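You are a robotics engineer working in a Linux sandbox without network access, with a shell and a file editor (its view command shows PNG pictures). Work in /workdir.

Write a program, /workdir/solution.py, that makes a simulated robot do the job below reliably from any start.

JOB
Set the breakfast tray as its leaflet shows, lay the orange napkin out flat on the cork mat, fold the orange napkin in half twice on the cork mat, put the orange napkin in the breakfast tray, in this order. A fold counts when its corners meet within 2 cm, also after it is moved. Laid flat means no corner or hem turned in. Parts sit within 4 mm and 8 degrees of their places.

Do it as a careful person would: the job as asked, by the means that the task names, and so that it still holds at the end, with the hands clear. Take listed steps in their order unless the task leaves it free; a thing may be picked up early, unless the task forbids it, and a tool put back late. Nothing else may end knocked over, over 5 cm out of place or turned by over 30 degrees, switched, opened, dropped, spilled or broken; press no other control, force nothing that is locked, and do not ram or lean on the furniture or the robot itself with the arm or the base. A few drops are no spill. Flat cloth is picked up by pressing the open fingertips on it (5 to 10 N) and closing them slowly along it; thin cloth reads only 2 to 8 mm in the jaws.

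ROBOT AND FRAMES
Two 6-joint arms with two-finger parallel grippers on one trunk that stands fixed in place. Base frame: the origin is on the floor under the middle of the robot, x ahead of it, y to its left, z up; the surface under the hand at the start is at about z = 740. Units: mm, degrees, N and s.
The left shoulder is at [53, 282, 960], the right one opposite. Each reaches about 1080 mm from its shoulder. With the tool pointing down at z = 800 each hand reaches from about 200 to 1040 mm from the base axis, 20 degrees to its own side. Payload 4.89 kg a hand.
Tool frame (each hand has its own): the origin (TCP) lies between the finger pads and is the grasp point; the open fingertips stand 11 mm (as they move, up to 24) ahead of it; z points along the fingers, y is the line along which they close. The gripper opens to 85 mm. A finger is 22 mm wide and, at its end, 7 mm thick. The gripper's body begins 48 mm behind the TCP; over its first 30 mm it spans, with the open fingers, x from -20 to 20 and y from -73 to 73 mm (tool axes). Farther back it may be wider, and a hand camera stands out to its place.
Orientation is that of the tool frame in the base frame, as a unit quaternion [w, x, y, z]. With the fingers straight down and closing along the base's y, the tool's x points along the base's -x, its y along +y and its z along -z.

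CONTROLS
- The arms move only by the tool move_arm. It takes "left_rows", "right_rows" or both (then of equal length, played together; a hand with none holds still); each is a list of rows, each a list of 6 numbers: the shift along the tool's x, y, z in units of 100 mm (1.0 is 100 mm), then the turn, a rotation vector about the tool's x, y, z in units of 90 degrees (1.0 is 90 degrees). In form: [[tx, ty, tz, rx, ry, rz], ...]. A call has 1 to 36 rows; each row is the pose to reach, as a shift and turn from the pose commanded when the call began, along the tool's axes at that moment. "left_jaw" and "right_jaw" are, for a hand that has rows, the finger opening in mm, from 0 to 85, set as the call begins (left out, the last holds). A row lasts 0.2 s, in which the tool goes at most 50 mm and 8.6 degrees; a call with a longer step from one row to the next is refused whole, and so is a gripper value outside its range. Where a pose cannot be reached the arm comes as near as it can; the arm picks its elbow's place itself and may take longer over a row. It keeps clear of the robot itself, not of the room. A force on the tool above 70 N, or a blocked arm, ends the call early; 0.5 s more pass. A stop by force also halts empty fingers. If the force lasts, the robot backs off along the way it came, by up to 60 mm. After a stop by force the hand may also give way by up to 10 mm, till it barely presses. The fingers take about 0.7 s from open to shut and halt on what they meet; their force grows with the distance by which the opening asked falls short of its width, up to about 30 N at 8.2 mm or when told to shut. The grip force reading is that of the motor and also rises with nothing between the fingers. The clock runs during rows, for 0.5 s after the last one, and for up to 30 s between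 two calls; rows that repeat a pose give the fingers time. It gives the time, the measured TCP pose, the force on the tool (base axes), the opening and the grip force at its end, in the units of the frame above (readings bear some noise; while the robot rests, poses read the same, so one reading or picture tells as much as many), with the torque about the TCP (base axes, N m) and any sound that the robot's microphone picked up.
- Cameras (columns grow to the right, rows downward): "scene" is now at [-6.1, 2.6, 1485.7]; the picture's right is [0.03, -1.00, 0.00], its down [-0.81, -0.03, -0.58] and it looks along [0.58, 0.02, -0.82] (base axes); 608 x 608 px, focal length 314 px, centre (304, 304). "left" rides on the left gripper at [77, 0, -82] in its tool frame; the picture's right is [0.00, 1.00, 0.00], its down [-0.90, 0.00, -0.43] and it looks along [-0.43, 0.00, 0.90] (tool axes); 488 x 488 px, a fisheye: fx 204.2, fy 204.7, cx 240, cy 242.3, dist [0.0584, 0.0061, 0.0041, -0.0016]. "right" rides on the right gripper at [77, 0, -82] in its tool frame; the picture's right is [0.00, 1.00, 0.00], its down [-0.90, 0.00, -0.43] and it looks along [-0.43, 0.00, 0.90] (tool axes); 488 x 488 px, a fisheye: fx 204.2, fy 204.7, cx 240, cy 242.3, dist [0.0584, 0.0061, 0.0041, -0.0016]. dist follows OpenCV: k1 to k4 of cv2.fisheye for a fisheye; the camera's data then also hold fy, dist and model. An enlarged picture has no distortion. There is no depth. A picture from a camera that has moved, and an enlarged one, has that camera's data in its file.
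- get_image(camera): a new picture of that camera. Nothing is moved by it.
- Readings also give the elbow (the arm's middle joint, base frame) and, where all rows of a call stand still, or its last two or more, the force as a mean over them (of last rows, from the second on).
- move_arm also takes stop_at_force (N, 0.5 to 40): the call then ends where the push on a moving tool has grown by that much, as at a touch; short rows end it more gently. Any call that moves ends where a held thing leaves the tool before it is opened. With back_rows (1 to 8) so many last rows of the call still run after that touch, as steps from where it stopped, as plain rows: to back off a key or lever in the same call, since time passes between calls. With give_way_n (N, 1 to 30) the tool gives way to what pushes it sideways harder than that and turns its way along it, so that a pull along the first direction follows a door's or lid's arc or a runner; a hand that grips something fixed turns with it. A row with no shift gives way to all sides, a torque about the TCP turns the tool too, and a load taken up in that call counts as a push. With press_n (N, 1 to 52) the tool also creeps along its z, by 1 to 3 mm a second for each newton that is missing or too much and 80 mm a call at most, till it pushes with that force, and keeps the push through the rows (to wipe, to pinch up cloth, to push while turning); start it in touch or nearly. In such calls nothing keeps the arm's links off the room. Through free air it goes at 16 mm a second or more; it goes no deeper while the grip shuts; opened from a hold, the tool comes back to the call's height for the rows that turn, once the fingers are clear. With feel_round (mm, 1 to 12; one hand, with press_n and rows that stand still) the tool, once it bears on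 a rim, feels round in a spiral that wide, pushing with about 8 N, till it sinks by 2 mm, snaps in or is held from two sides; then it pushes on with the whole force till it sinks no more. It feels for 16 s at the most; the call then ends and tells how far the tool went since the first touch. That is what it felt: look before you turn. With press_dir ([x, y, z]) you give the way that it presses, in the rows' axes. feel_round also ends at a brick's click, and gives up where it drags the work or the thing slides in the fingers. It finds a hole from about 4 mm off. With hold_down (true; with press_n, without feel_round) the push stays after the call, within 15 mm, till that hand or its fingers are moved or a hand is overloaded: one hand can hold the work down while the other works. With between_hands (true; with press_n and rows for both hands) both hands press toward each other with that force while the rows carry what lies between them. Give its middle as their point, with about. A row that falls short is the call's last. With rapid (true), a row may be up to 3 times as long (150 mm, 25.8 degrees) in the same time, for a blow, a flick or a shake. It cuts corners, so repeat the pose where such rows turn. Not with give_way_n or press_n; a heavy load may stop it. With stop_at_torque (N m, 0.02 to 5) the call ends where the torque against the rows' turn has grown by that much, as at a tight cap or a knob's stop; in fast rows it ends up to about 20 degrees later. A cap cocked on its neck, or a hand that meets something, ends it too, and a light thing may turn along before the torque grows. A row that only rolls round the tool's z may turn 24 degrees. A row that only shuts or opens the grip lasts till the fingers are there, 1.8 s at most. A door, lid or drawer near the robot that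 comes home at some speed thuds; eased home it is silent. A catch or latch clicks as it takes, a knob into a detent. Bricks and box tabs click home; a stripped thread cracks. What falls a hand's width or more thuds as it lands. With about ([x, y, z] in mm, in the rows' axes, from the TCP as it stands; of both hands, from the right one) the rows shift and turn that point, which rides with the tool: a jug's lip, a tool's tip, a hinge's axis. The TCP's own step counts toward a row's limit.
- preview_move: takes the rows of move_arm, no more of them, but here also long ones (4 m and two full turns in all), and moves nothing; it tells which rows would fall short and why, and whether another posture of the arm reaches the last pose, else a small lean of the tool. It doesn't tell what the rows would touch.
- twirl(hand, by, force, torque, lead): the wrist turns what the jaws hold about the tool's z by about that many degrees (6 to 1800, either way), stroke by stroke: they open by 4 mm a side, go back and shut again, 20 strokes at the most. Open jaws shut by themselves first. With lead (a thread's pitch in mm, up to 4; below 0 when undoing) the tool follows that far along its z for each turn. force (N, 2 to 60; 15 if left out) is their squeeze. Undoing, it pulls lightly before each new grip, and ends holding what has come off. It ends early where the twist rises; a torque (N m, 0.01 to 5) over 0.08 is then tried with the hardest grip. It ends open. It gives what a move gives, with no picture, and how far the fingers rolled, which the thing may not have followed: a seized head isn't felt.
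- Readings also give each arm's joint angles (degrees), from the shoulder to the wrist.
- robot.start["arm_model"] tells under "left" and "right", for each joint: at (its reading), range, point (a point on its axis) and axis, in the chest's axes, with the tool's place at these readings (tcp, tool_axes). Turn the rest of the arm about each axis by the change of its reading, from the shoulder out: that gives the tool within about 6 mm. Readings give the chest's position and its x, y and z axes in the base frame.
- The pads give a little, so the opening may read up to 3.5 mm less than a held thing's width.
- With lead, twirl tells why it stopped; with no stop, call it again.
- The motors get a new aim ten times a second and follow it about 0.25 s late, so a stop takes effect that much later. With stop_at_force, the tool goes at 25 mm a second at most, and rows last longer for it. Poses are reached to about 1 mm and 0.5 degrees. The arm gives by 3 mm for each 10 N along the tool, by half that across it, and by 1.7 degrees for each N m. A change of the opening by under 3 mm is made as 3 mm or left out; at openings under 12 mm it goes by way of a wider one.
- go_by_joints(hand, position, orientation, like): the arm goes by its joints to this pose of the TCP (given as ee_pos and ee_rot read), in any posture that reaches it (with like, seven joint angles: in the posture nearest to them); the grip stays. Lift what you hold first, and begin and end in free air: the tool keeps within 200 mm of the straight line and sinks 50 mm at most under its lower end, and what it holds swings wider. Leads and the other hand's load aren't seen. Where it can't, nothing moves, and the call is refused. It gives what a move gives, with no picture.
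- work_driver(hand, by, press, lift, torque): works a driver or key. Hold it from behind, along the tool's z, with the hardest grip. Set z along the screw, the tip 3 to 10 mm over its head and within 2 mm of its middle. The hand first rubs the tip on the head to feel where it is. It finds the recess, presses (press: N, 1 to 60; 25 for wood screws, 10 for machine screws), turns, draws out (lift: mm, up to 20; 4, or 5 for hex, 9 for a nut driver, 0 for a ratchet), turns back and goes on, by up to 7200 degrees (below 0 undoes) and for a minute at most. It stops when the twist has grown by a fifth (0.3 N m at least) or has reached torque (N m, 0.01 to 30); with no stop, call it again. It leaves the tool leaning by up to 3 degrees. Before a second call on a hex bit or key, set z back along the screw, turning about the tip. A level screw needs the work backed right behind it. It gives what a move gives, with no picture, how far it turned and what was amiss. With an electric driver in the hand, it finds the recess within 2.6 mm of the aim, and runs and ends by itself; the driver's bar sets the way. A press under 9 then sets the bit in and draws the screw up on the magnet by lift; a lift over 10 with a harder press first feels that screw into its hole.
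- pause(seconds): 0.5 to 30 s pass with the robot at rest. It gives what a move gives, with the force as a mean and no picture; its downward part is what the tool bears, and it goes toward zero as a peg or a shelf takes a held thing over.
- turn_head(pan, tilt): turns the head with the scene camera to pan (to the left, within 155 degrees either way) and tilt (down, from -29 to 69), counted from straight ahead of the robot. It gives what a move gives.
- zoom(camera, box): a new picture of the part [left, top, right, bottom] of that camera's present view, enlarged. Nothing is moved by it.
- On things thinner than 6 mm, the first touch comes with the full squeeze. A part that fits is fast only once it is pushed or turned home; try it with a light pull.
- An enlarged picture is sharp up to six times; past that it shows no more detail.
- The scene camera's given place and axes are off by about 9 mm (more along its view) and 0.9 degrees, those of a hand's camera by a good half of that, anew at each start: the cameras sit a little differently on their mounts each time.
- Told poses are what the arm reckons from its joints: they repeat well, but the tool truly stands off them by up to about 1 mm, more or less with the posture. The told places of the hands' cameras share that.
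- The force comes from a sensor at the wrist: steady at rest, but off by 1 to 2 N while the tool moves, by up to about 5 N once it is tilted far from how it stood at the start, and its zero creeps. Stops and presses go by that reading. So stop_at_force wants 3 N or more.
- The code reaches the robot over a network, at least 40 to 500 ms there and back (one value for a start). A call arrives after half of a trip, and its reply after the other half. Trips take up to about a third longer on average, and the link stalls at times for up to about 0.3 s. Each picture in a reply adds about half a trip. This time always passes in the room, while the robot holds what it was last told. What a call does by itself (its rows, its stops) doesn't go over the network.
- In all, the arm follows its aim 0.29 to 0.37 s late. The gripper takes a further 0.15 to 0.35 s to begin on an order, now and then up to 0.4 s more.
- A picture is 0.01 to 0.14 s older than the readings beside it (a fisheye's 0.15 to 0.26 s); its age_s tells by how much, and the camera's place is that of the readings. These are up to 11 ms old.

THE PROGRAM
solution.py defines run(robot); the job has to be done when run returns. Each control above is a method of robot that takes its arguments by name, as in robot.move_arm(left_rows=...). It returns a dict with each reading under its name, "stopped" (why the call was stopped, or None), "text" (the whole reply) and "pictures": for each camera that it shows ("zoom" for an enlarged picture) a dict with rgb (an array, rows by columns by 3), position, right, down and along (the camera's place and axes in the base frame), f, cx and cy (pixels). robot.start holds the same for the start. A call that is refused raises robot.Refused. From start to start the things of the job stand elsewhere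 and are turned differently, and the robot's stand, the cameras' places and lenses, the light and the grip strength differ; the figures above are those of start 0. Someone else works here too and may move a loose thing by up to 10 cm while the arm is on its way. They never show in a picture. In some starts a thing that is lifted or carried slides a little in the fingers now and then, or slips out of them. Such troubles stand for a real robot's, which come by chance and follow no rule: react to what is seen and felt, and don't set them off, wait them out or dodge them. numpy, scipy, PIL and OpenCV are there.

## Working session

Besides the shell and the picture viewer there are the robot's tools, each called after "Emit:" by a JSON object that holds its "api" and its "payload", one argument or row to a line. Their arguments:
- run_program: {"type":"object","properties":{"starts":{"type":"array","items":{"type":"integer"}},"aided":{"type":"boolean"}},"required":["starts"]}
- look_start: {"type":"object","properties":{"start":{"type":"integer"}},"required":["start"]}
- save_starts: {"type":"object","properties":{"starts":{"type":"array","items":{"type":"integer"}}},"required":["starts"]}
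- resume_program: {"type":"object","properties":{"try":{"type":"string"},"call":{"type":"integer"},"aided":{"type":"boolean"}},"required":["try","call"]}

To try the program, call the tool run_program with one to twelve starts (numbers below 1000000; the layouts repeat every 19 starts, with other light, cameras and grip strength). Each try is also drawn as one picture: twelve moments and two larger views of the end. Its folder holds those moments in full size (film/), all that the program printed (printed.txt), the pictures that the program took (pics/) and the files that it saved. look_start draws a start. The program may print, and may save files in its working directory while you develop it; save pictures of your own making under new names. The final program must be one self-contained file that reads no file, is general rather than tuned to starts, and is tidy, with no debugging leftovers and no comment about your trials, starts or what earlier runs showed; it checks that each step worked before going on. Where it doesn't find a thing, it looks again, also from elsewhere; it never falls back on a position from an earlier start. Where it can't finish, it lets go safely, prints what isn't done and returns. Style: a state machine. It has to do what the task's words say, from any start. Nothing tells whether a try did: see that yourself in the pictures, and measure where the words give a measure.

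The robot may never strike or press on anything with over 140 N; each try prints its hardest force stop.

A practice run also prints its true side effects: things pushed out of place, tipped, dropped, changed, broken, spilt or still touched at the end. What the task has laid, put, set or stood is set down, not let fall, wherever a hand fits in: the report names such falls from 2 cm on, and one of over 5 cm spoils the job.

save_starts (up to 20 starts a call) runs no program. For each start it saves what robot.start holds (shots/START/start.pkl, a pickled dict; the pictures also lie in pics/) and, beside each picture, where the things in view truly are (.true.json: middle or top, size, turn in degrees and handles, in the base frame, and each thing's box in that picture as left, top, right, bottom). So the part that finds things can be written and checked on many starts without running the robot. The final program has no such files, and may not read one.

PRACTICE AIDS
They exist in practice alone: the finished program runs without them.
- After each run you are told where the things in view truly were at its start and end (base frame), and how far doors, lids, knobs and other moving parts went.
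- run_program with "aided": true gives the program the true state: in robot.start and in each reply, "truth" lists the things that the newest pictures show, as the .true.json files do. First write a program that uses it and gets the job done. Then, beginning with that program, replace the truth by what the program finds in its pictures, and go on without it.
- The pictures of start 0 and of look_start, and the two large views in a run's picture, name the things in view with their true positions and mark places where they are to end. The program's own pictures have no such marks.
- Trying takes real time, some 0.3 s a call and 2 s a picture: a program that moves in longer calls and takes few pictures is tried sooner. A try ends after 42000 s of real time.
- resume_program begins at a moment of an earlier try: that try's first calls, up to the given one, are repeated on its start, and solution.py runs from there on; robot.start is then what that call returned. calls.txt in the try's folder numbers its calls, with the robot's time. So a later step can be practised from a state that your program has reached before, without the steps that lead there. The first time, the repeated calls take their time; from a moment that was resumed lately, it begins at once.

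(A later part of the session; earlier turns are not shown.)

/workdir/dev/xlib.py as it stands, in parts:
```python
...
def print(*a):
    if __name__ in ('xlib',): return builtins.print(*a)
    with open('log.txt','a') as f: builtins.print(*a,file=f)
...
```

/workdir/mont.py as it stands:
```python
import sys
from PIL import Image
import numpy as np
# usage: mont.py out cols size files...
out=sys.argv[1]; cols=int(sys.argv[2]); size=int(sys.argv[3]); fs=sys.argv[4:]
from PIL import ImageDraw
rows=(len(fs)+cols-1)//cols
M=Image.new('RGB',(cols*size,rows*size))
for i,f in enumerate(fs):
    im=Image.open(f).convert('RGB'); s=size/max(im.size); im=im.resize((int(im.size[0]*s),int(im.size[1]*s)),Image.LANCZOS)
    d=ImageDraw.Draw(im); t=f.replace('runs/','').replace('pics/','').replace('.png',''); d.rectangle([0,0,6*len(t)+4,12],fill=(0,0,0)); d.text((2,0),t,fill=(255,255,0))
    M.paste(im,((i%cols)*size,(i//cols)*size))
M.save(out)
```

Emit:
{"api": "run_program", "payload": {
  "starts": [0,1,2,3,6,8,9,10,12,14,16,18],
  "aided": true
}}

```text
start 0: the program ran to its end; ended at 358 s after 136 calls; force stops 0; side effects: none; picture: runs/032_start0/film.png
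truly, at the start (base frame, mm): egg cup middle [620.0, -327.0, 763.0], turned -99.0 degrees; boiled egg middle [646.0, -480.0, 767.0], turned 27.0 degrees; salt pot middle [620.0, -168.0, 768.0], turned 9.0 degrees; pepper pot middle [616.0, -104.0, 768.0], turned 99.0 degrees; little jam jar middle [578.0, -243.0, 762.0], turned 9.0 degrees; orange napkin middle [728.0, 420.0, 760.0], its own corners [[690.0, 433.0, 743.0], [741.0, 335.0, 743.0], [768.0, 535.0, 752.0], [696.0, 510.0, 740.0]], 22% lying open; cork mat top [763.0, 125.0, 743.0], turned -90.0 degrees; breakfast tray top [788.0, -220.0, 746.0], turned -90.0 degrees; egg ring middle [606.0, -402.0, 746.0], turned -90.0 degrees; breakfast tray middle [788.0, -260.0, 752.0], turned -90.0 degrees
truly, at the end (base frame, mm): egg cup middle [620.0, -327.0, 763.0], turned -99.0 degrees; boiled egg middle [646.0, -480.0, 767.0], turned 27.0 degrees; salt pot middle [620.0, -168.0, 768.0], turned 9.0 degrees; pepper pot middle [616.0, -104.0, 768.0], turned 99.0 degrees; little jam jar middle [578.0, -243.0, 762.0], turned 9.0 degrees; orange napkin middle [771.0, 147.0, 744.0], its own corners [[926.0, 20.0, 744.0], [876.0, 271.0, 743.0], [615.0, 279.0, 744.0], [644.0, 3.0, 757.0]], 96% lying open; cork mat top [763.0, 125.0, 743.0], turned -90.0 degrees; breakfast tray top [788.0, -220.0, 746.0], turned -90.0 degrees; breakfast tray leaflet middle [1066.0, -170.0, 873.0], turned -90.0 degrees; egg ring middle [606.0, -402.0, 746.0], turned -90.0 degrees

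start 1: the program ran to its end; ended at 376 s after 136 calls; force stops 0; side effects: none; picture: runs/032_start1/film.png
truly, at the start (base frame, mm): egg cup middle [499.0, -271.0, 763.0], turned -81.0 degrees; boiled egg middle [517.0, -383.0, 771.0], turned -94.0 degrees; salt pot middle [513.0, -181.0, 768.0], turned -163.0 degrees; pepper pot middle [530.0, -61.0, 768.0], turned -5.0 degrees; little jam jar middle [514.0, -457.0, 762.0], turned 66.0 degrees; orange napkin middle [657.0, 454.0, 758.0], its own corners [[615.0, 467.0, 745.0], [640.0, 379.0, 741.0], [657.0, 536.0, 756.0], [644.0, 545.0, 741.0]], 20% lying open; cork mat top [663.0, 175.0, 743.0], turned -90.0 degrees; breakfast tray top [688.0, -170.0, 746.0], turned -90.0 degrees; breakfast tray middle [688.0, -210.0, 752.0], turned -90.0 degrees; breakfast tray leaflet middle [981.0, -174.0, 873.0], turned -92.0 degrees; egg ring middle [517.0, -383.0, 746.0], turned -94.0 degrees
truly, at the end (base frame, mm): egg cup middle [499.0, -271.0, 763.0], turned -81.0 degrees; boiled egg middle [517.0, -383.0, 771.0], turned -94.0 degrees; salt pot middle [513.0, -181.0, 768.0], turned -163.0 degrees; pepper pot middle [530.0, -61.0, 768.0], turned -5.0 degrees; little jam jar middle [514.0, -457.0, 762.0], turned 66.0 degrees; orange napkin middle [664.0, 171.0, 744.0], its own corners [[512.0, 40.0, 754.0], [776.0, 46.0, 744.0], [819.0, 309.0, 744.0], [527.0, 316.0, 744.0]], 96% lying open; cork mat top [663.0, 175.0, 743.0], turned -90.0 degrees; breakfast tray top [688.0, -170.0, 746.0], turned -90.0 degrees; brownie middle [588.0, -762.0, 762.0], turned -87.0 degrees; egg ring middle [517.0, -383.0, 746.0], turned -94.0 degrees

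start 2: the program ran to its end; ended at 343 s after 125 calls; force stops 0; side effects: none; picture: runs/032_start2/film.png
truly, at the start (base frame, mm): egg cup middle [447.0, -326.0, 763.0], turned 118.0 degrees; boiled egg middle [447.0, -642.0, 767.0], turned 97.0 degrees; salt pot middle [469.0, -488.0, 768.0], turned 155.0 degrees; pepper pot middle [407.0, -242.0, 768.0], turned 135.0 degrees; little jam jar middle [456.0, -409.0, 762.0], turned 104.0 degrees; orange napkin middle [592.0, 258.0, 761.0], its own corners [[566.0, 282.0, 741.0], [604.0, 178.0, 743.0], [542.0, 284.0, 741.0], [581.0, 364.0, 741.0]], 19% lying open; cork mat top [613.0, -25.0, 743.0], turned -90.0 degrees; breakfast tray top [638.0, -370.0, 746.0], turned -90.0 degrees; egg ring middle [456.0, -552.0, 746.0], turned -90.0 degrees; breakfast tray middle [638.0, -410.0, 752.0], turned -90.0 degrees
truly, at the end (base frame, mm): egg cup middle [447.0, -326.0, 763.0], turned 118.0 degrees; boiled egg middle [447.0, -642.0, 767.0], turned 97.0 degrees; salt pot middle [469.0, -488.0, 768.0], turned 155.0 degrees; pepper pot middle [406.0, -244.0, 768.0], turned 134.0 degrees; little jam jar middle [456.0, -409.0, 762.0], turned 104.0 degrees; orange napkin middle [609.0, 53.0, 745.0], its own corners [[492.0, 161.0, 768.0], [500.0, -72.0, 760.0], [761.0, -65.0, 755.0], [653.0, 121.0, 744.0]], 86% lying open; cork mat top [613.0, -25.0, 743.0], turned -90.0 degrees; breakfast tray top [638.0, -370.0, 746.0], turned -90.0 degrees; rack post middle [493.0, 720.0, 872.0], turned -90.0 degrees; rack post middle [563.0, 720.0, 872.0], turned -90.0 degrees; rack post middle [633.0, 720.0, 872.0], turned -90.0 degrees; rack post middle [703.0, 720.0, 872.0], turned -90.0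 degrees

start 3: the program ran to its end; ended at 348 s after 133 calls; force stops 0; side effects: none; picture: runs/032_start3/film.png
truly, at the start (base frame, mm): egg cup middle [571.0, -322.0, 763.0], turned 68.0 degrees; boiled egg middle [647.0, -475.0, 771.0], turned -109.0 degrees; salt pot middle [564.0, -122.0, 768.0], turned -96.0 degrees; pepper pot middle [552.0, -205.0, 768.0], turned -65.0 degrees; little jam jar middle [554.0, -532.0, 762.0], turned -89.0 degrees; orange napkin middle [789.0, 429.0, 760.0], its own corners [[772.0, 451.0, 741.0], [758.0, 347.0, 742.0], [908.0, 485.0, 741.0], [837.0, 514.0, 741.0]], 26% lying open; cork mat top [713.0, 125.0, 743.0], turned -90.0 degrees; breakfast tray top [738.0, -220.0, 746.0], turned -90.0 degrees; breakfast tray middle [738.0, -260.0, 752.0], turned -90.0 degrees; egg ring middle [647.0, -475.0, 746.0], turned -109.0 degrees; breakfast tray leaflet middle [1030.0, -212.0, 873.0], turned -92.0 degrees
truly, at the end (base frame, mm): egg cup middle [571.0, -322.0, 763.0], turned 68.0 degrees; boiled egg middle [647.0, -475.0, 771.0], turned -109.0 degrees; salt pot middle [564.0, -122.0, 768.0], turned -96.0 degrees; pepper pot middle [552.0, -205.0, 768.0], turned -65.0 degrees; little jam jar middle [554.0, -532.0, 762.0], turned -89.0 degrees; orange napkin middle [718.0, 131.0, 745.0], its own corners [[864.0, -5.0, 757.0], [828.0, 249.0, 760.0], [568.0, 271.0, 744.0], [598.0, 0.0, 755.0]], 96% lying open; cork mat top [713.0, 125.0, 743.0], turned -90.0 degrees; breakfast tray top [738.0, -220.0, 746.0], turned -90.0 degrees; breakfast tray leaflet middle [1030.0, -212.0, 873.0], turned -92.0 degrees; egg ring middle [647.0, -475.0, 746.0], turned -109.0 degrees

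start 6: the program ran to its end; ended at 383 s after 157 calls; force stops 0; side effects: none; picture: runs/032_start6/film.png
truly, at the start (base frame, mm): egg cup middle [621.0, -342.0, 763.0], turned 27.0 degrees; boiled egg middle [601.0, -432.0, 771.0], turned -120.0 degrees; salt pot middle [612.0, -111.0, 768.0], turned -59.0 degrees; pepper pot middle [629.0, -175.0, 768.0], turned 30.0 degrees; little jam jar middle [602.0, -254.0, 762.0], turned -90.0 degrees; orange napkin middle [739.0, 422.0, 762.0], its own corners [[727.0, 463.0, 741.0], [718.0, 347.0, 740.0], [724.0, 442.0, 770.0], [795.0, 525.0, 741.0]], 20% lying open; cork mat top [763.0, 125.0, 743.0], turned -90.0 degrees; breakfast tray top [788.0, -220.0, 746.0], turned -90.0 degrees; egg ring middle [601.0, -432.0, 746.0], turned -120.0 degrees; breakfast tray middle [788.0, -260.0, 752.0], turned -90.0 degrees
truly, at the end (base frame, mm): egg cup middle [621.0, -342.0, 763.0], turned 27.0 degrees; boiled egg middle [601.0, -432.0, 771.0], turned -120.0 degrees; salt pot middle [612.0, -111.0, 768.0], turned -59.0 degrees; pepper pot middle [629.0, -175.0, 768.0], turned 30.0 degrees; little jam jar middle [602.0, -254.0, 762.0], turned -90.0 degrees; orange napkin middle [628.0, 110.0, 749.0], its own corners [[670.0, 12.0, 744.0], [657.0, -28.0, 752.0], [780.0, 150.0, 744.0], [635.0, 256.0, 766.0]], 49% lying open; cork mat top [763.0, 125.0, 743.0], turned -90.0 degrees; breakfast tray top [788.0, -220.0, 746.0], turned -90.0 degrees; egg ring middle [601.0, -432.0, 746.0], turned -120.0 degrees

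start 8: the program ran to its end; ended at 354 s after 148 calls; force stops 0; side effects: none; picture: runs/032_start8/film.png
truly, at the start (base frame, mm): egg cup middle [520.0, -323.0, 763.0], turned -87.0 degrees; boiled egg middle [601.0, -479.0, 767.0], turned 123.0 degrees; salt pot middle [511.0, -108.0, 768.0], turned 157.0 degrees; pepper pot middle [503.0, -186.0, 768.0], turned -158.0 degrees; little jam jar middle [469.0, -261.0, 762.0], turned 178.0 degrees; orange napkin middle [660.0, 465.0, 761.0], its own corners [[627.0, 489.0, 742.0], [660.0, 382.0, 741.0], [742.0, 443.0, 750.0], [662.0, 570.0, 741.0]], 22% lying open; cork mat top [663.0, 125.0, 743.0], turned -90.0 degrees; breakfast tray top [688.0, -220.0, 746.0], turned -90.0 degrees; egg ring middle [506.0, -402.0, 746.0], turned -90.0 degrees; breakfast tray middle [688.0, -260.0, 752.0], turned -90.0 degrees
truly, at the end (base frame, mm): egg cup middle [520.0, -323.0, 763.0], turned -87.0 degrees; boiled egg middle [601.0, -479.0, 767.0], turned 123.0 degrees; salt pot middle [511.0, -108.0, 768.0], turned 157.0 degrees; pepper pot middle [503.0, -186.0, 768.0], turned -158.0 degrees; little jam jar middle [469.0, -261.0, 762.0], turned 178.0 degrees; orange napkin middle [686.0, 161.0, 746.0], its own corners [[570.0, 175.0, 744.0], [548.0, 21.0, 744.0], [827.0, 46.0, 744.0], [790.0, 296.0, 762.0]], 79% lying open; cork mat top [663.0, 125.0, 743.0], turned -90.0 degrees; breakfast tray top [688.0, -220.0, 746.0], turned -90.0 degrees; egg ring middle [506.0, -402.0, 746.0], turned -90.0 degrees; breakfast tray leaflet middle [1007.0, -174.0, 873.0], turned -88.0 degrees

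start 9: the program ran to its end; ended at 416 s after 151 calls; force stops 0; side effects: none; picture: runs/032_start9/film.png
truly, at the start (base frame, mm): egg cup middle [645.0, -373.0, 763.0], turned -8.0 degrees; boiled egg middle [673.0, -515.0, 767.0], turned -106.0 degrees; salt pot middle [653.0, -188.0, 768.0], turned 72.0 degrees; pepper pot middle [759.0, -527.0, 768.0], turned 44.0 degrees; little jam jar middle [667.0, -300.0, 762.0], turned 73.0 degrees; orange napkin middle [785.0, 366.0, 763.0], its own corners [[781.0, 395.0, 741.0], [769.0, 280.0, 742.0], [754.0, 336.0, 786.0], [818.0, 465.0, 741.0]], 19% lying open; cork mat top [813.0, 75.0, 743.0], turned -90.0 degrees; breakfast tray top [838.0, -270.0, 746.0], turned -90.0 degrees; egg ring middle [656.0, -452.0, 746.0], turned -90.0 degrees; breakfast tray middle [838.0, -310.0, 752.0], turned -90.0 degrees
truly, at the end (base frame, mm): egg cup middle [645.0, -373.0, 763.0], turned -8.0 degrees; boiled egg middle [673.0, -515.0, 767.0], turned -106.0 degrees; salt pot middle [653.0, -188.0, 768.0], turned 72.0 degrees; pepper pot middle [759.0, -527.0, 768.0], turned 44.0 degrees; little jam jar middle [667.0, -300.0, 762.0], turned 73.0 degrees; orange napkin middle [822.0, 89.0, 747.0], its own corners [[958.0, 225.0, 755.0], [696.0, 227.0, 744.0], [666.0, -31.0, 751.0], [928.0, -34.0, 759.0]], 85% lying open; cork mat top [813.0, 75.0, 743.0], turned -90.0 degrees; breakfast tray top [838.0, -270.0, 746.0], turned -90.0 degrees; egg ring middle [656.0, -452.0, 746.0], turned -90.0 degrees

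start 10: the program ran to its end; ended at 417 s after 172 calls; force stops 1, the hardest at 161 N; side effects: none; picture: runs/032_start10/film.png
truly, at the start (base frame, mm): egg cup middle [304.0, -320.0, 763.0], turned -86.0 degrees; boiled egg middle [357.0, -513.0, 767.0], turned -100.0 degrees; salt pot middle [276.0, -90.0, 768.0], turned -67.0 degrees; pepper pot middle [273.0, -212.0, 768.0], turned 132.0 degrees; little jam jar middle [332.0, -235.0, 762.0], turned -95.0 degrees; orange napkin middle [419.0, 458.0, 762.0], its own corners [[398.0, 476.0, 741.0], [432.0, 374.0, 743.0], [368.0, 499.0, 754.0], [419.0, 560.0, 741.0]], 17% lying open; cork mat top [463.0, 125.0, 743.0], turned -90.0 degrees; breakfast tray top [488.0, -220.0, 746.0], turned -90.0 degrees; breakfast tray middle [488.0, -260.0, 752.0], turned -90.0 degrees; breakfast tray leaflet middle [796.0, -89.0, 873.0], turned -82.0 degrees; egg ring middle [306.0, -402.0, 746.0], turned -90.0 degrees
truly, at the end (base frame, mm): egg cup middle [304.0, -320.0, 763.0], turned -86.0 degrees; boiled egg middle [357.0, -513.0, 767.0], turned -100.0 degrees; salt pot middle [263.0, -104.0, 768.0], turned -67.0 degrees; pepper pot middle [273.0, -212.0, 768.0], turned 132.0 degrees; little jam jar middle [332.0, -235.0, 762.0], turned -95.0 degrees; orange napkin middle [441.0, 155.0, 748.0], its own corners [[312.0, 269.0, 747.0], [307.0, 53.0, 758.0], [586.0, 13.0, 745.0], [539.0, 225.0, 743.0]], 72% lying open; cork mat top [463.0, 125.0, 743.0], turned -90.0 degrees; breakfast tray top [488.0, -220.0, 746.0], turned -90.0 degrees; breakfast tray leaflet middle [796.0, -89.0, 873.0], turned -82.0 degrees; lemon square middle [488.0, -812.0, 762.0], turned -92.0 degrees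; brownie middle [388.0, -812.0, 762.0], turned -87.0 degrees; egg ring middle [306.0, -402.0, 746.0], turned -90.0 degrees

start 12: the program ran to its end; ended at 422 s after 166 calls; force stops 0; side effects: none; picture: runs/032_start12/film.png
truly, at the start (base frame, mm): egg cup middle [635.0, -317.0, 763.0], turned -136.0 degrees; boiled egg middle [649.0, -492.0, 767.0], turned 72.0 degrees; salt pot middle [673.0, -117.0, 768.0], turned -19.0 degrees; pepper pot middle [612.0, -147.0, 768.0], turned 69.0 degrees; little jam jar middle [676.0, -193.0, 762.0], turned -30.0 degrees; orange napkin middle [791.0, 414.0, 759.0], its own corners [[752.0, 440.0, 741.0], [764.0, 333.0, 743.0], [877.0, 357.0, 750.0], [798.0, 519.0, 741.0]], 27% lying open; cork mat top [813.0, 125.0, 743.0], turned -90.0 degrees; breakfast tray top [838.0, -220.0, 746.0], turned -90.0 degrees; egg ring middle [656.0, -402.0, 746.0], turned -90.0 degrees; breakfast tray middle [838.0, -260.0, 752.0], turned -90.0 degrees
truly, at the end (base frame, mm): egg cup middle [635.0, -317.0, 763.0], turned -136.0 degrees; boiled egg middle [649.0, -492.0, 767.0], turned 72.0 degrees; salt pot middle [673.0, -117.0, 768.0], turned -19.0 degrees; pepper pot middle [612.0, -147.0, 768.0], turned 69.0 degrees; little jam jar middle [676.0, -193.0, 762.0], turned -30.0 degrees; orange napkin middle [911.0, 167.0, 751.0], its own corners [[935.0, 349.0, 741.0], [854.0, 164.0, 750.0], [920.0, -19.0, 744.0], [857.0, 127.0, 744.0]], 32% lying open; cork mat top [813.0, 125.0, 743.0], turned -90.0 degrees; breakfast tray top [840.0, -249.0, 746.0], turned -95.0 degrees

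start 14: the program ran to its end; ended at 341 s after 142 calls; force stops 0; side effects: none; picture: runs/032_start14/film.png
truly, at the start (base frame, mm): egg cup middle [248.0, -669.0, 763.0], turned -108.0 degrees; boiled egg middle [295.0, -572.0, 767.0], turned 139.0 degrees; salt pot middle [380.0, -494.0, 768.0], turned -135.0 degrees; pepper pot middle [352.0, -542.0, 768.0], turned -121.0 degrees; little jam jar middle [320.0, -634.0, 762.0], turned -144.0 degrees; orange napkin middle [854.0, -250.0, 763.0], its own corners [[865.0, -211.0, 741.0], [785.0, -297.0, 743.0], [850.0, -216.0, 767.0], [958.0, -195.0, 741.0]], 20% lying open; cork mat top [663.0, -486.0, 743.0], turned -135.0 degrees; breakfast tray top [437.0, -748.0, 746.0], turned -135.0 degrees; egg ring middle [180.0, -748.0, 746.0], turned -135.0 degrees; breakfast tray middle [409.0, -776.0, 752.0], turned -135.0 degrees; lemon square middle [18.0, -1167.0, 762.0], turned -137.0 degrees; brownie middle [-52.0, -1096.0, 762.0], turned -132.0 degrees; breakfast tray leaflet middle [596.0, -1009.0, 873.0], turned -132.0 degrees
truly, at the end (base frame, mm): egg cup middle [248.0, -669.0, 763.0], turned -108.0 degrees; boiled egg middle [295.0, -572.0, 767.0], turned 139.0 degrees; salt pot middle [376.0, -495.0, 768.0], turned -133.0 degrees; pepper pot middle [352.0, -542.0, 768.0], turned -121.0 degrees; little jam jar middle [320.0, -634.0, 762.0], turned -144.0 degrees; orange napkin middle [660.0, -496.0, 745.0], its own corners [[677.0, -296.0, 744.0], [831.0, -515.0, 744.0], [636.0, -690.0, 744.0], [496.0, -492.0, 758.0]], 94% lying open; cork mat top [663.0, -486.0, 743.0], turned -135.0 degrees; breakfast tray top [437.0, -748.0, 746.0], turned -135.0 degrees

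start 16: the program ran to its end; ended at 381 s after 153 calls; force stops 0; side effects: none; picture: runs/032_start16/film.png
truly, at the start (base frame, mm): egg cup middle [662.0, -384.0, 763.0], turned -93.0 degrees; boiled egg middle [661.0, -506.0, 771.0], turned -78.0 degrees; salt pot middle [605.0, -87.0, 768.0], turned -94.0 degrees; pepper pot middle [677.0, -232.0, 768.0], turned 162.0 degrees; little jam jar middle [641.0, -306.0, 762.0], turned -81.0 degrees; orange napkin middle [854.0, 369.0, 760.0], its own corners [[823.0, 384.0, 741.0], [879.0, 289.0, 741.0], [840.0, 369.0, 776.0], [837.0, 489.0, 741.0]], 23% lying open; cork mat top [813.0, 75.0, 743.0], turned -90.0 degrees; breakfast tray top [838.0, -270.0, 746.0], turned -90.0 degrees; egg ring middle [661.0, -506.0, 746.0], turned -78.0 degrees; breakfast tray middle [838.0, -310.0, 752.0], turned -90.0 degrees
truly, at the end (base frame, mm): egg cup middle [662.0, -384.0, 763.0], turned -93.0 degrees; boiled egg middle [661.0, -506.0, 771.0], turned -78.0 degrees; salt pot middle [605.0, -87.0, 768.0], turned -93.0 degrees; pepper pot middle [677.0, -232.0, 768.0], turned 162.0 degrees; little jam jar middle [641.0, -306.0, 762.0], turned -81.0 degrees; orange napkin middle [812.0, 86.0, 745.0], its own corners [[674.0, -52.0, 762.0], [944.0, -34.0, 757.0], [957.0, 238.0, 744.0], [674.0, 221.0, 757.0]], 94% lying open; cork mat top [813.0, 75.0, 743.0], turned -90.0 degrees; breakfast tray top [838.0, -270.0, 746.0], turned -90.0 degrees; egg ring middle [661.0, -506.0, 746.0], turned -78.0 degrees

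start 18: the program ran to its end; ended at 375 s after 135 calls; force stops 0; side effects: none; picture: runs/032_start18/film.png
truly, at the start (base frame, mm): egg cup middle [574.0, -320.0, 763.0], turned -86.0 degrees; boiled egg middle [617.0, -505.0, 767.0], turned 174.0 degrees; salt pot middle [559.0, -115.0, 768.0], turned 152.0 degrees; pepper pot middle [561.0, -185.0, 768.0], turned 82.0 degrees; little jam jar middle [575.0, -249.0, 762.0], turned -103.0 degrees; orange napkin middle [700.0, 451.0, 761.0], its own corners [[663.0, 457.0, 741.0], [720.0, 365.0, 741.0], [637.0, 474.0, 747.0], [657.0, 535.0, 741.0]], 20% lying open; cork mat top [713.0, 125.0, 743.0], turned -90.0 degrees; breakfast tray top [738.0, -220.0, 746.0], turned -90.0 degrees; egg ring middle [556.0, -402.0, 746.0], turned -90.0 degrees; breakfast tray middle [738.0, -260.0, 752.0], turned -90.0 degrees
truly, at the end (base frame, mm): egg cup middle [574.0, -320.0, 763.0], turned -86.0 degrees; boiled egg middle [617.0, -505.0, 767.0], turned 174.0 degrees; salt pot middle [559.0, -115.0, 768.0], turned 152.0 degrees; pepper pot middle [561.0, -185.0, 768.0], turned 82.0 degrees; little jam jar middle [575.0, -249.0, 762.0], turned -103.0 degrees; orange napkin middle [715.0, 147.0, 745.0], its own corners [[566.0, 288.0, 744.0], [849.0, 287.0, 761.0], [862.0, 7.0, 755.0], [599.0, 27.0, 744.0]], 98% lying open; cork mat top [713.0, 125.0, 743.0], turned -90.0 degrees; breakfast tray top [738.0, -220.0, 746.0], turned -90.0 degrees; egg ring middle [556.0, -402.0, 746.0], turned -90.0 degrees
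```

```bash
cd /workdir; python3 sm.py 032
```

```text
032_start0   [136 357.4s r2107 (.22) choose find INS heap(.23) draw(.31) tail(.31) draw(.68) edge!S(.44) next_corner!S(.82) INS(.82) corners!S(.97) INS corners!S(.96) INS corners!S(.92) INS(.92) corners!S(.96) INS
032_start1   [136 374.9s r2030 (.2) choose find INS heap(.23) draw(.3) tail(.32) draw(.54) edge!S(.53) next_corner!S(.69) INS(.7) corners!S(.97) INS(.95) corners!S(.96) INS corners!S(.95) INS(.94) corners!S(.96) INS
032_start2   [125 341.9s r1809 (.19) choose find INS heap(.19) draw(.24) tail(.28) draw(.59) tail(.6) draw(.57) edge!S(.72) next_corner!S(.98) INS(.98) corners!S(.98) INS(.98) corners!L(.85) INS(.89) corners!L(.8) INS
032_start3   [133 347.6s r2033 (.26) choose find INS heap(.24) draw(.27) tail(.3) draw(.44) tail(.44) draw(.48) edge!S(.45) next_corner!S(.69) INS(.69) corners!S(.94) INS(.94) corners!S(.99) INS(.98) corners!S(.96) INS
032_start6   [157 382.8s r2221 (.2) choose find INS heap(.18) draw(.29) tail(.31) draw(.63) edge!S(.74) next_corner!S(.98) INS fold_once{2,4}(.49) fold_twice(.28) check_square{24} INS heap(.24) draw(.39) tail(.41) draw(.44) tail(.43) draw(.66) edge!S(.49) INS
032_start8   [148 353.4s r2136 (.22) choose find INS heap(.24) draw(.32) tail(.33) draw(.78) edge!S(.65) next_corner!S(.98) INS(.98) fold_once{9,12}(.5) INS heap(.44) draw!L(.46) INS INS heap(.4) draw(.3) tail(.32) draw(.63) edge!S(.55) next_corner!S(.79) INS
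032_start9   [151 415.1s r2506 (.19) choose find INS heap(.19) draw(.35) tail(.35) draw(.45) tail(.45) draw(.51) tail(.5) draw(.51) tail(.52) draw(.36) tail(.38) draw(.36) tail(.35) draw(.4) tail(.39) draw(.44) edge!S(.65) next_corner!S(.85) INS
032_start10   [172 416.6s r2488 (.17) choose find INS heap(.18) draw(.16) tail!S(.18) draw(.4) edge!S(.4) next_corner!S(.93) INS(.93) corners!S(.0) INS(.98) fold_once{5,13}(.52) fold_twice(.32) check_square{183} INS heap(.3) draw(.33) tail(.33) draw(.39) edge!S(.57) next_corner!S(.72) INS
032_start12   [166 421.9s r2558 (.27) choose find INS heap(.26) draw(.29) tail(.34) draw(.48) tail(.49) draw(.59) edge!S(.5) next_corner!S(.62) INS(.61) corners!S(.59) INS heap(.59) draw(.35) tail(.34) draw(.4) tail(.4) draw(.49) edge!S(.3) next_corner(.32) INS(.32) INS
032_start14   [142 340.3s r1921 (.2) choose find INS heap(.17) draw(.28) tail(.28) draw(.57) edge[miss](.59) INS(.6) corners!S(.83) INS(.84) corners[miss](.84) INS(.86) corners!S(.94) INS(.94) corners!S(.96) INS(.96) corners!S(.91) INS corners!S(.94) INS
032_start16   [153 380.7s r2329 (.23) choose find INS heap(.24) draw(.33) tail(.35) draw(.66) edge!S(.45) next_corner!S(.91) INS corners!S(.98) INS(.98) fold_once{28,34}(.51) INS heap(.46) draw(.26) tail(.25) draw(.5) edge!S(.52) next_corner!S(.94) INS
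032_start18   [135 374.7s r2133 (.2) choose find INS heap(.2) draw(.24) tail(.27) draw(.51) edge!S(.55) next_corner!S(.97) INS(.97) corners!S(.96) INS(.96) corners!S(.98) INS(.95) corners!S(.96) INS corners!S(.99) INS
```

```bash
cd /workdir; ./lg 032_start10 | awk '/STATE fold_twice/{f=1} f' | head -42 | cut -c1-170
for s in 0 1 2 3 14 18 6 8 10 16; do grep -B1 "RESULT inspect" runs/032_start$s/log.txt | grep -o "cloth [0-9]* area [0-9.]*" | awk -v s=$s '$4>0.93{printf "runs/032_start%s/c%02dw.jpg\n",s,$2}'; done > /tmp/l.txt; python3 mont.py pics/m.png 7 280 $(cat /tmp/l.txt)
```

```text
STATE fold_twice
 [103 249.5s] r=11 r_jaw=40.0 l=11 l_jaw=40.0 | l [464,-29,810] o39.5 g0.1 | r [457,-586,1119] o40.3 g0.1 
 TEXT stops so far: 1,the hardest at 161 N
 [104 250.6s] l=2 | l [463,-30,770] o39.5 g0.1 
 TEXT stops so far: 1,the hardest at 161 N
 [105 251.8s] press_n=7.0 l=3 | l [463,-29,766] o40.0 g0.9 
 TEXT stops so far: 1,the hardest at 161 N
 nap [[399,251,749],[401,254,745],[400,-39,744],[407,-39,756]] 0.52 756.0
 [106 253.1s] press_n=7.0 l=3 l_jaw=26.7 | l [464,-23,767] o24.7 g0.7 
 TEXT stops so far: 1,the hardest at 161 N
 nap [[398,249,749],[401,254,746],[406,-41,748],[423,-36,764]] 0.51 764.0
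 [107 254.4s] press_n=7.0 l=3 l_jaw=13.3 | l [464,-17,768] o12.7 g1.8 
 TEXT stops so far: 1,the hardest at 161 N
 nap [[397,246,749],[401,254,746],[416,-41,753],[444,-7,775]] 0.5 775.0
 [108 256.2s] press_n=7.0 l=3 l_jaw=0.0 | l [463,-10,768] o7.5 g28.7 
 TEXT stops so far: 1,the hardest at 161 N
 nap [[397,246,749],[401,254,746],[419,-32,759],[444,2,772]] 0.49 774.0
 [109 257.3s] l=2 | l [463,9,794] o7.5 g27.4 
 TEXT stops so far: 1,the hardest at 161 N
 nap [[397,246,749],[401,254,746],[416,-6,788],[440,27,792]] 0.46 797.0
 [110 260.4s] l=12 | l [464,176,826] o7.5 g27.7 
 TEXT stops so far: 1,the hardest at 161 N
 nap [[397,247,748],[401,254,746],[383,30,751],[443,200,799]] 0.36 816.0
 [111 262.5s] l=7 | l [464,221,775] o7.5 g28.2 
 TEXT stops so far: 1,the hardest at 161 N
 nap [[397,247,748],[401,254,746],[363,93,744],[437,240,746]] 0.33 783.0
 [112 264.4s] l=2 l_jaw=52.0 | l [464,221,775] o52.0 g0.1 
 TEXT stops so far: 1,the hardest at 161 N
 nap [[397,247,748],[401,254,745],[362,93,748],[436,243,746]] 0.34 784.0
 [113 265.7s] l=3 | l [463,221,829] o52.0 g0.1 
 TEXT stops so far: 1,the hardest at 161 N
 nap [[397,247,748],[401,254,745],[362,93,746],[435,243,746]] 0.34 785.0
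 [114 269.0s] l=8 l_jaw=0.0 | l [446,205,802] o0.0 g24.3 
 TEXT stops so far: 1,the hardest at 161 N
 [115 271.6s] l=10 | l [401,248,773] o0.0 g24.3 
 TEXT stops so far: 1,the hardest at 161 N
 nap [[388,267,744],[401,254,744],[354,99,744],[393,275,744]] 0.32 782.0
 [116 273.9s] press_n=7.0 l=8 | l [401,248,769] o0.0 g24.9 
 TEXT stops so far: 1,the hardest at 161 N
 nap [[388,267,743],[401,254,743],[353,99,744],[388,276,744]] 0.32 782.0
 [117 275.4s] l=4 | l [400,248,807] o0.0 g24.5 
 TEXT stops so far: 1,the hardest at 161 N
```

View /workdir/pics/m.png

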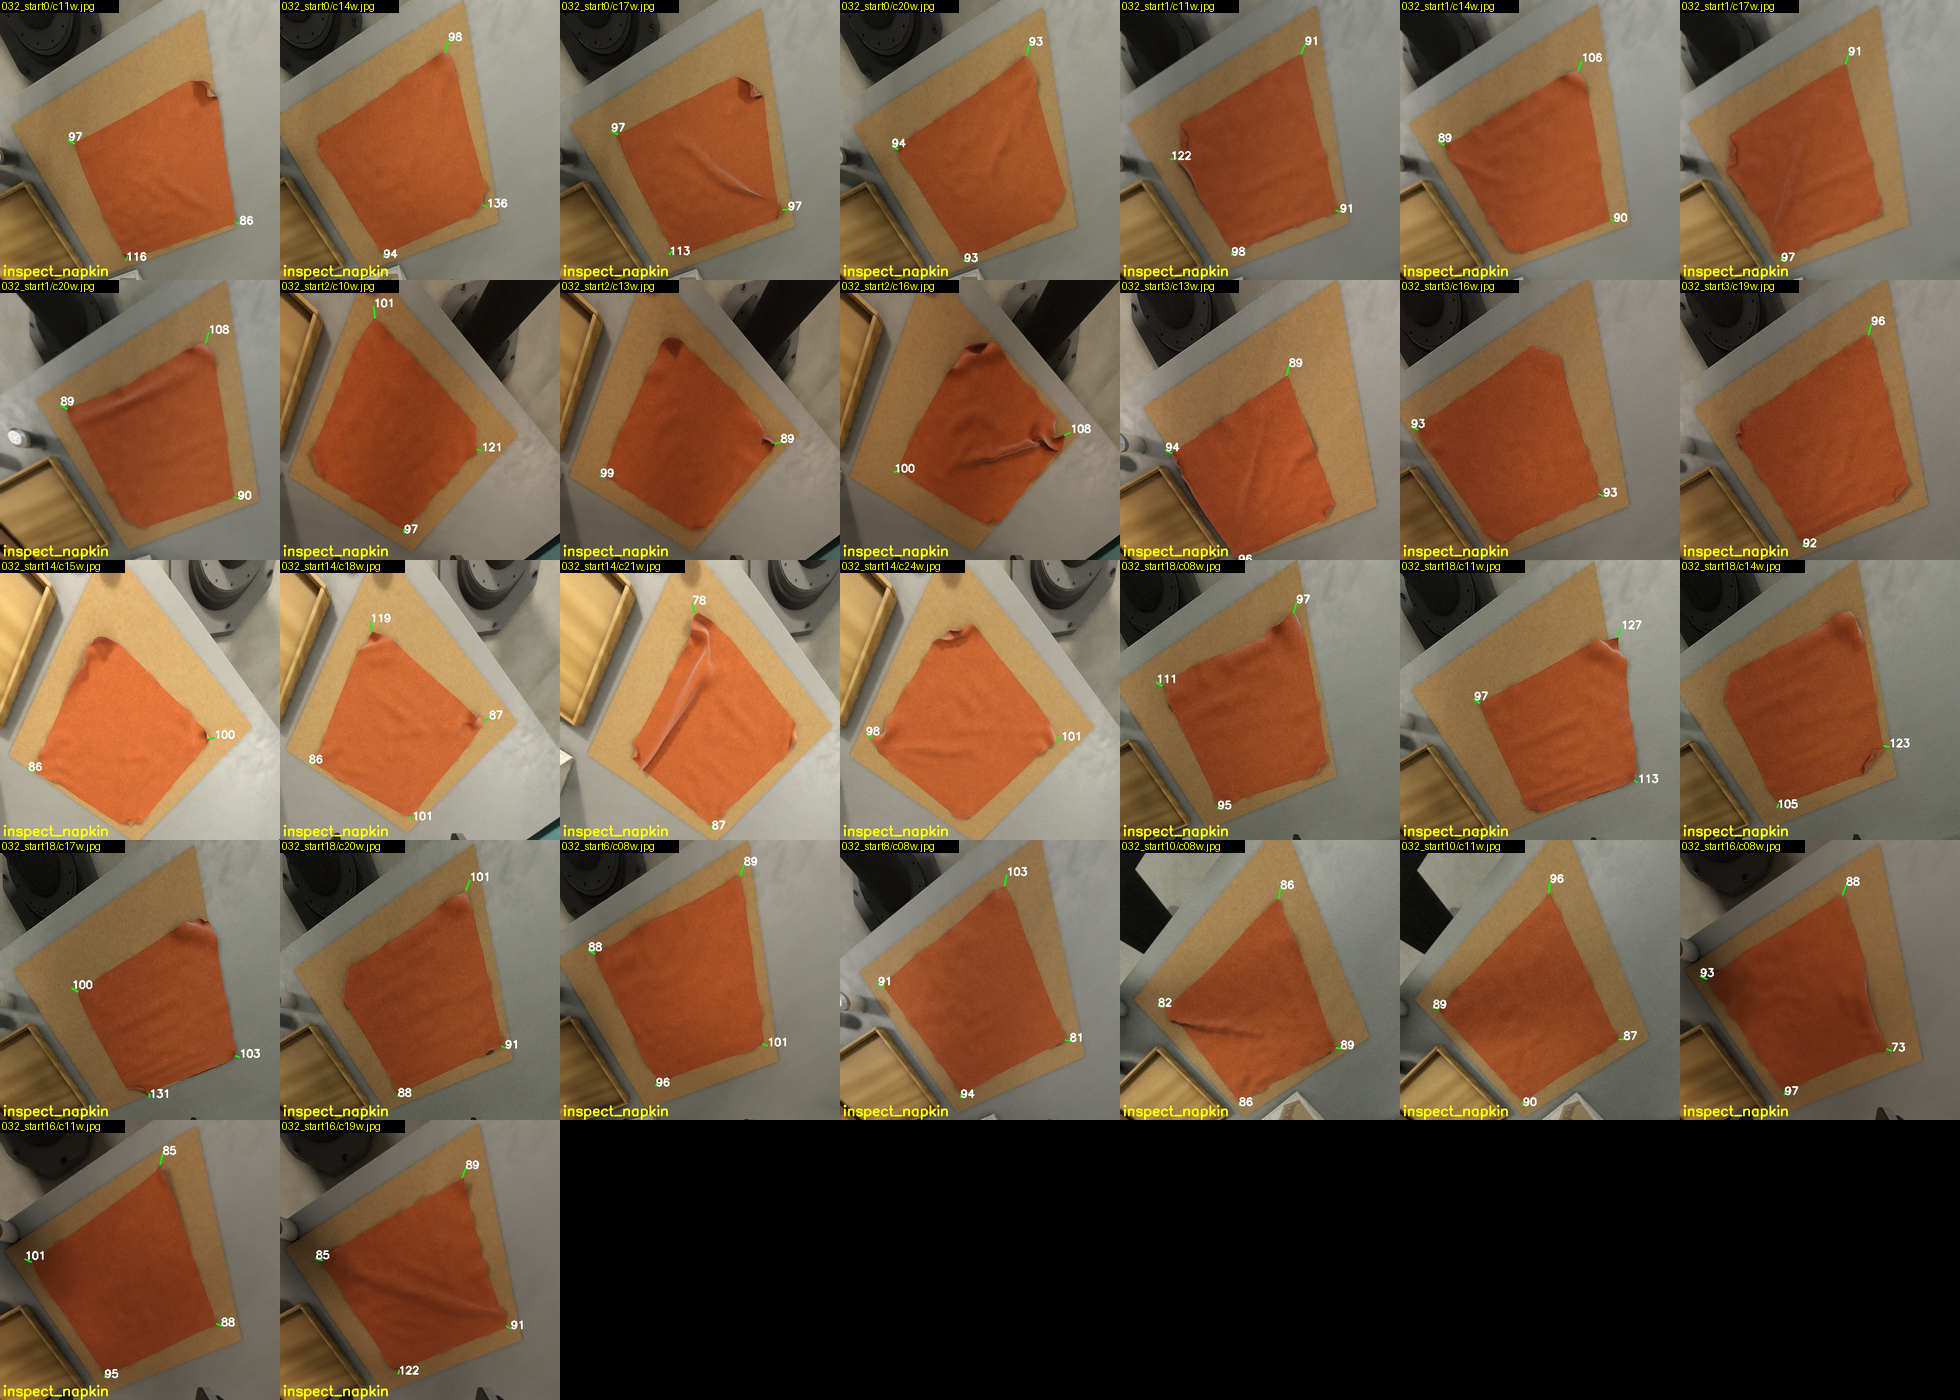

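```bash
cd /workdir; sed -i "s/| grep -v 'camera='/| grep -v -E 'camera=|stops so far'/" lg; n=$(./lg 032_start10 | grep -n -i -m1 "161\|above 70\|force on the tool was" | cut -d: -f1); ./lg 032_start10 | sed -n "$((n-9)),$((n+6))p" | cut -c1-220; grep -m3 -B1 -A1 "161" runs/032_start10/log.txt | cut -c1-330 | tail -8
```

```text
 [35 68.9s] l=3 | l [397,448,830] o52.0 g0.1 
 nap [[376,410,752],[371,309,746],[348,454,741],[421,343,744]] 0.18 800.0
 [36 74.6s] r=25 r_jaw=52.0 l=25 l_jaw=52.0 | l [381,334,869] o52.0 g0.1 | r [454,-585,1122] o52.5 g0.0 
 -> cloth 4 area 0.078 
 [38 76.6s] l=5 | l [379,325,766] o52.0 g0.0 
 nap [[376,410,752],[360,309,747],[348,454,741],[422,343,743]] 0.19 800.0
 [39 77.9s] press_n=7.0 l=3 | l [379,325,763] o52.8 g2.2 
 nap [[376,410,752],[358,308,747],[348,454,741],[422,343,743]] 0.19 799.0
 [40 79.1s] press_n=7.0 l=3 l_jaw=0.0 | l [379,324,767] o2.3 g1.6 
 TEXT stopped in row 1 (left hand): the force on the tool passed its limit at 161 N (the readings are from after the stop); the commanded pose is now the measured one
 nap [[373,407,751],[356,326,761],[348,456,741],[414,337,741]] 0.18 799.0
STATE draw_out
 [41 81.8s] l=7 | l [378,325,1021] o2.1 g3.5 
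 nap [[350,303,744],[354,334,1013],[335,334,785],[403,315,741]] 0.11 1013.0
 [42 85.3s] l=14 | l [520,-1,1151] o2.1 g4.1 
 nap [[462,15,867],[493,-8,1142],[498,41,904],[563,-54,766]] 0.14 1142.0
  [40 79.1s r455] move_arm press_n=7.0 l_rows=3 l_jaw=0.0 | l [379.5, 324.8, 767.5] o2.3 g1.6 F[-0.2, 0.5, 1.0]
     TEXT stops so far: 1, the hardest at 161 N
     TEXT stopped in row 1 (left hand): the force on the tool passed its limit at 161 N (the readings are from after the stop); the commanded pose is now the measured one
     nap [[373, 407, 751], [356, 326, 761], [348, 456, 741], [414, 337, 741]] 0.18 799.0
--
  [41 81.8s r474] move_arm l_rows=7 | l [378.1, 325.7, 1021.8] o2.1 g3.5 F[-0.9, -0.1, -0.8]
     TEXT stops so far: 1, the hardest at 161 N
     nap [[350, 303, 744], [354, 334, 1013], [335, 334, 785], [403, 315, 741]] 0.11 1013.0
```

```bash
cd /workdir; grep -l "passed its limit" runs/*/log.txt; for f in $(grep -l "passed its limit" runs/*/log.txt); do grep -B5 "passed its limit" $f | grep -v nap | cut -c1-250; python3 -c "
import pickle,sys;print(pickle.load(open('$(dirname $f)/cal.pkl','rb'))[1])"; done; python3 mont.py pics/m.png 3 400 runs/032_start10/c0[2-4]*.jpg
```

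```text
runs/021_start10/log.txt
runs/032_start10/log.txt
  [65 129.4s r951] move_arm press_n=7.0 l_rows=3 l_jaw=33.3 | l [340.3, 155.7, 766.7] o34.1 g1.7 F[-1.9, -1.8, 8.3]
  [66 131.4s r970] move_arm press_n=7.0 l_rows=3 l_jaw=16.7 | l [342.5, 164.1, 768.4] o16.1 g0.0 F[-0.1, 0.2, 2.0]
     TEXT stops so far: 1, the hardest at 90 N
     TEXT stopped in row 3 (left hand): the force on the tool passed its limit at 90 N (the readings are from after the stop); the commanded pose is now the measured one
[4.62392790e+02 1.25679192e+02 1.38027955e-01]
  [39 77.9s r447] move_arm press_n=7.0 l_rows=3 | l [379.6, 325.8, 763.0] o52.8 g2.2 F[-2.5, 0.2, 10.0]
  [40 79.1s r455] move_arm press_n=7.0 l_rows=3 l_jaw=0.0 | l [379.5, 324.8, 767.5] o2.3 g1.6 F[-0.2, 0.5, 1.0]
     TEXT stops so far: 1, the hardest at 161 N
     TEXT stopped in row 1 (left hand): the force on the tool passed its limit at 161 N (the readings are from after the stop); the commanded pose is now the measured one
[4.62726798e+02 1.25217009e+02 8.83475565e-03]
```

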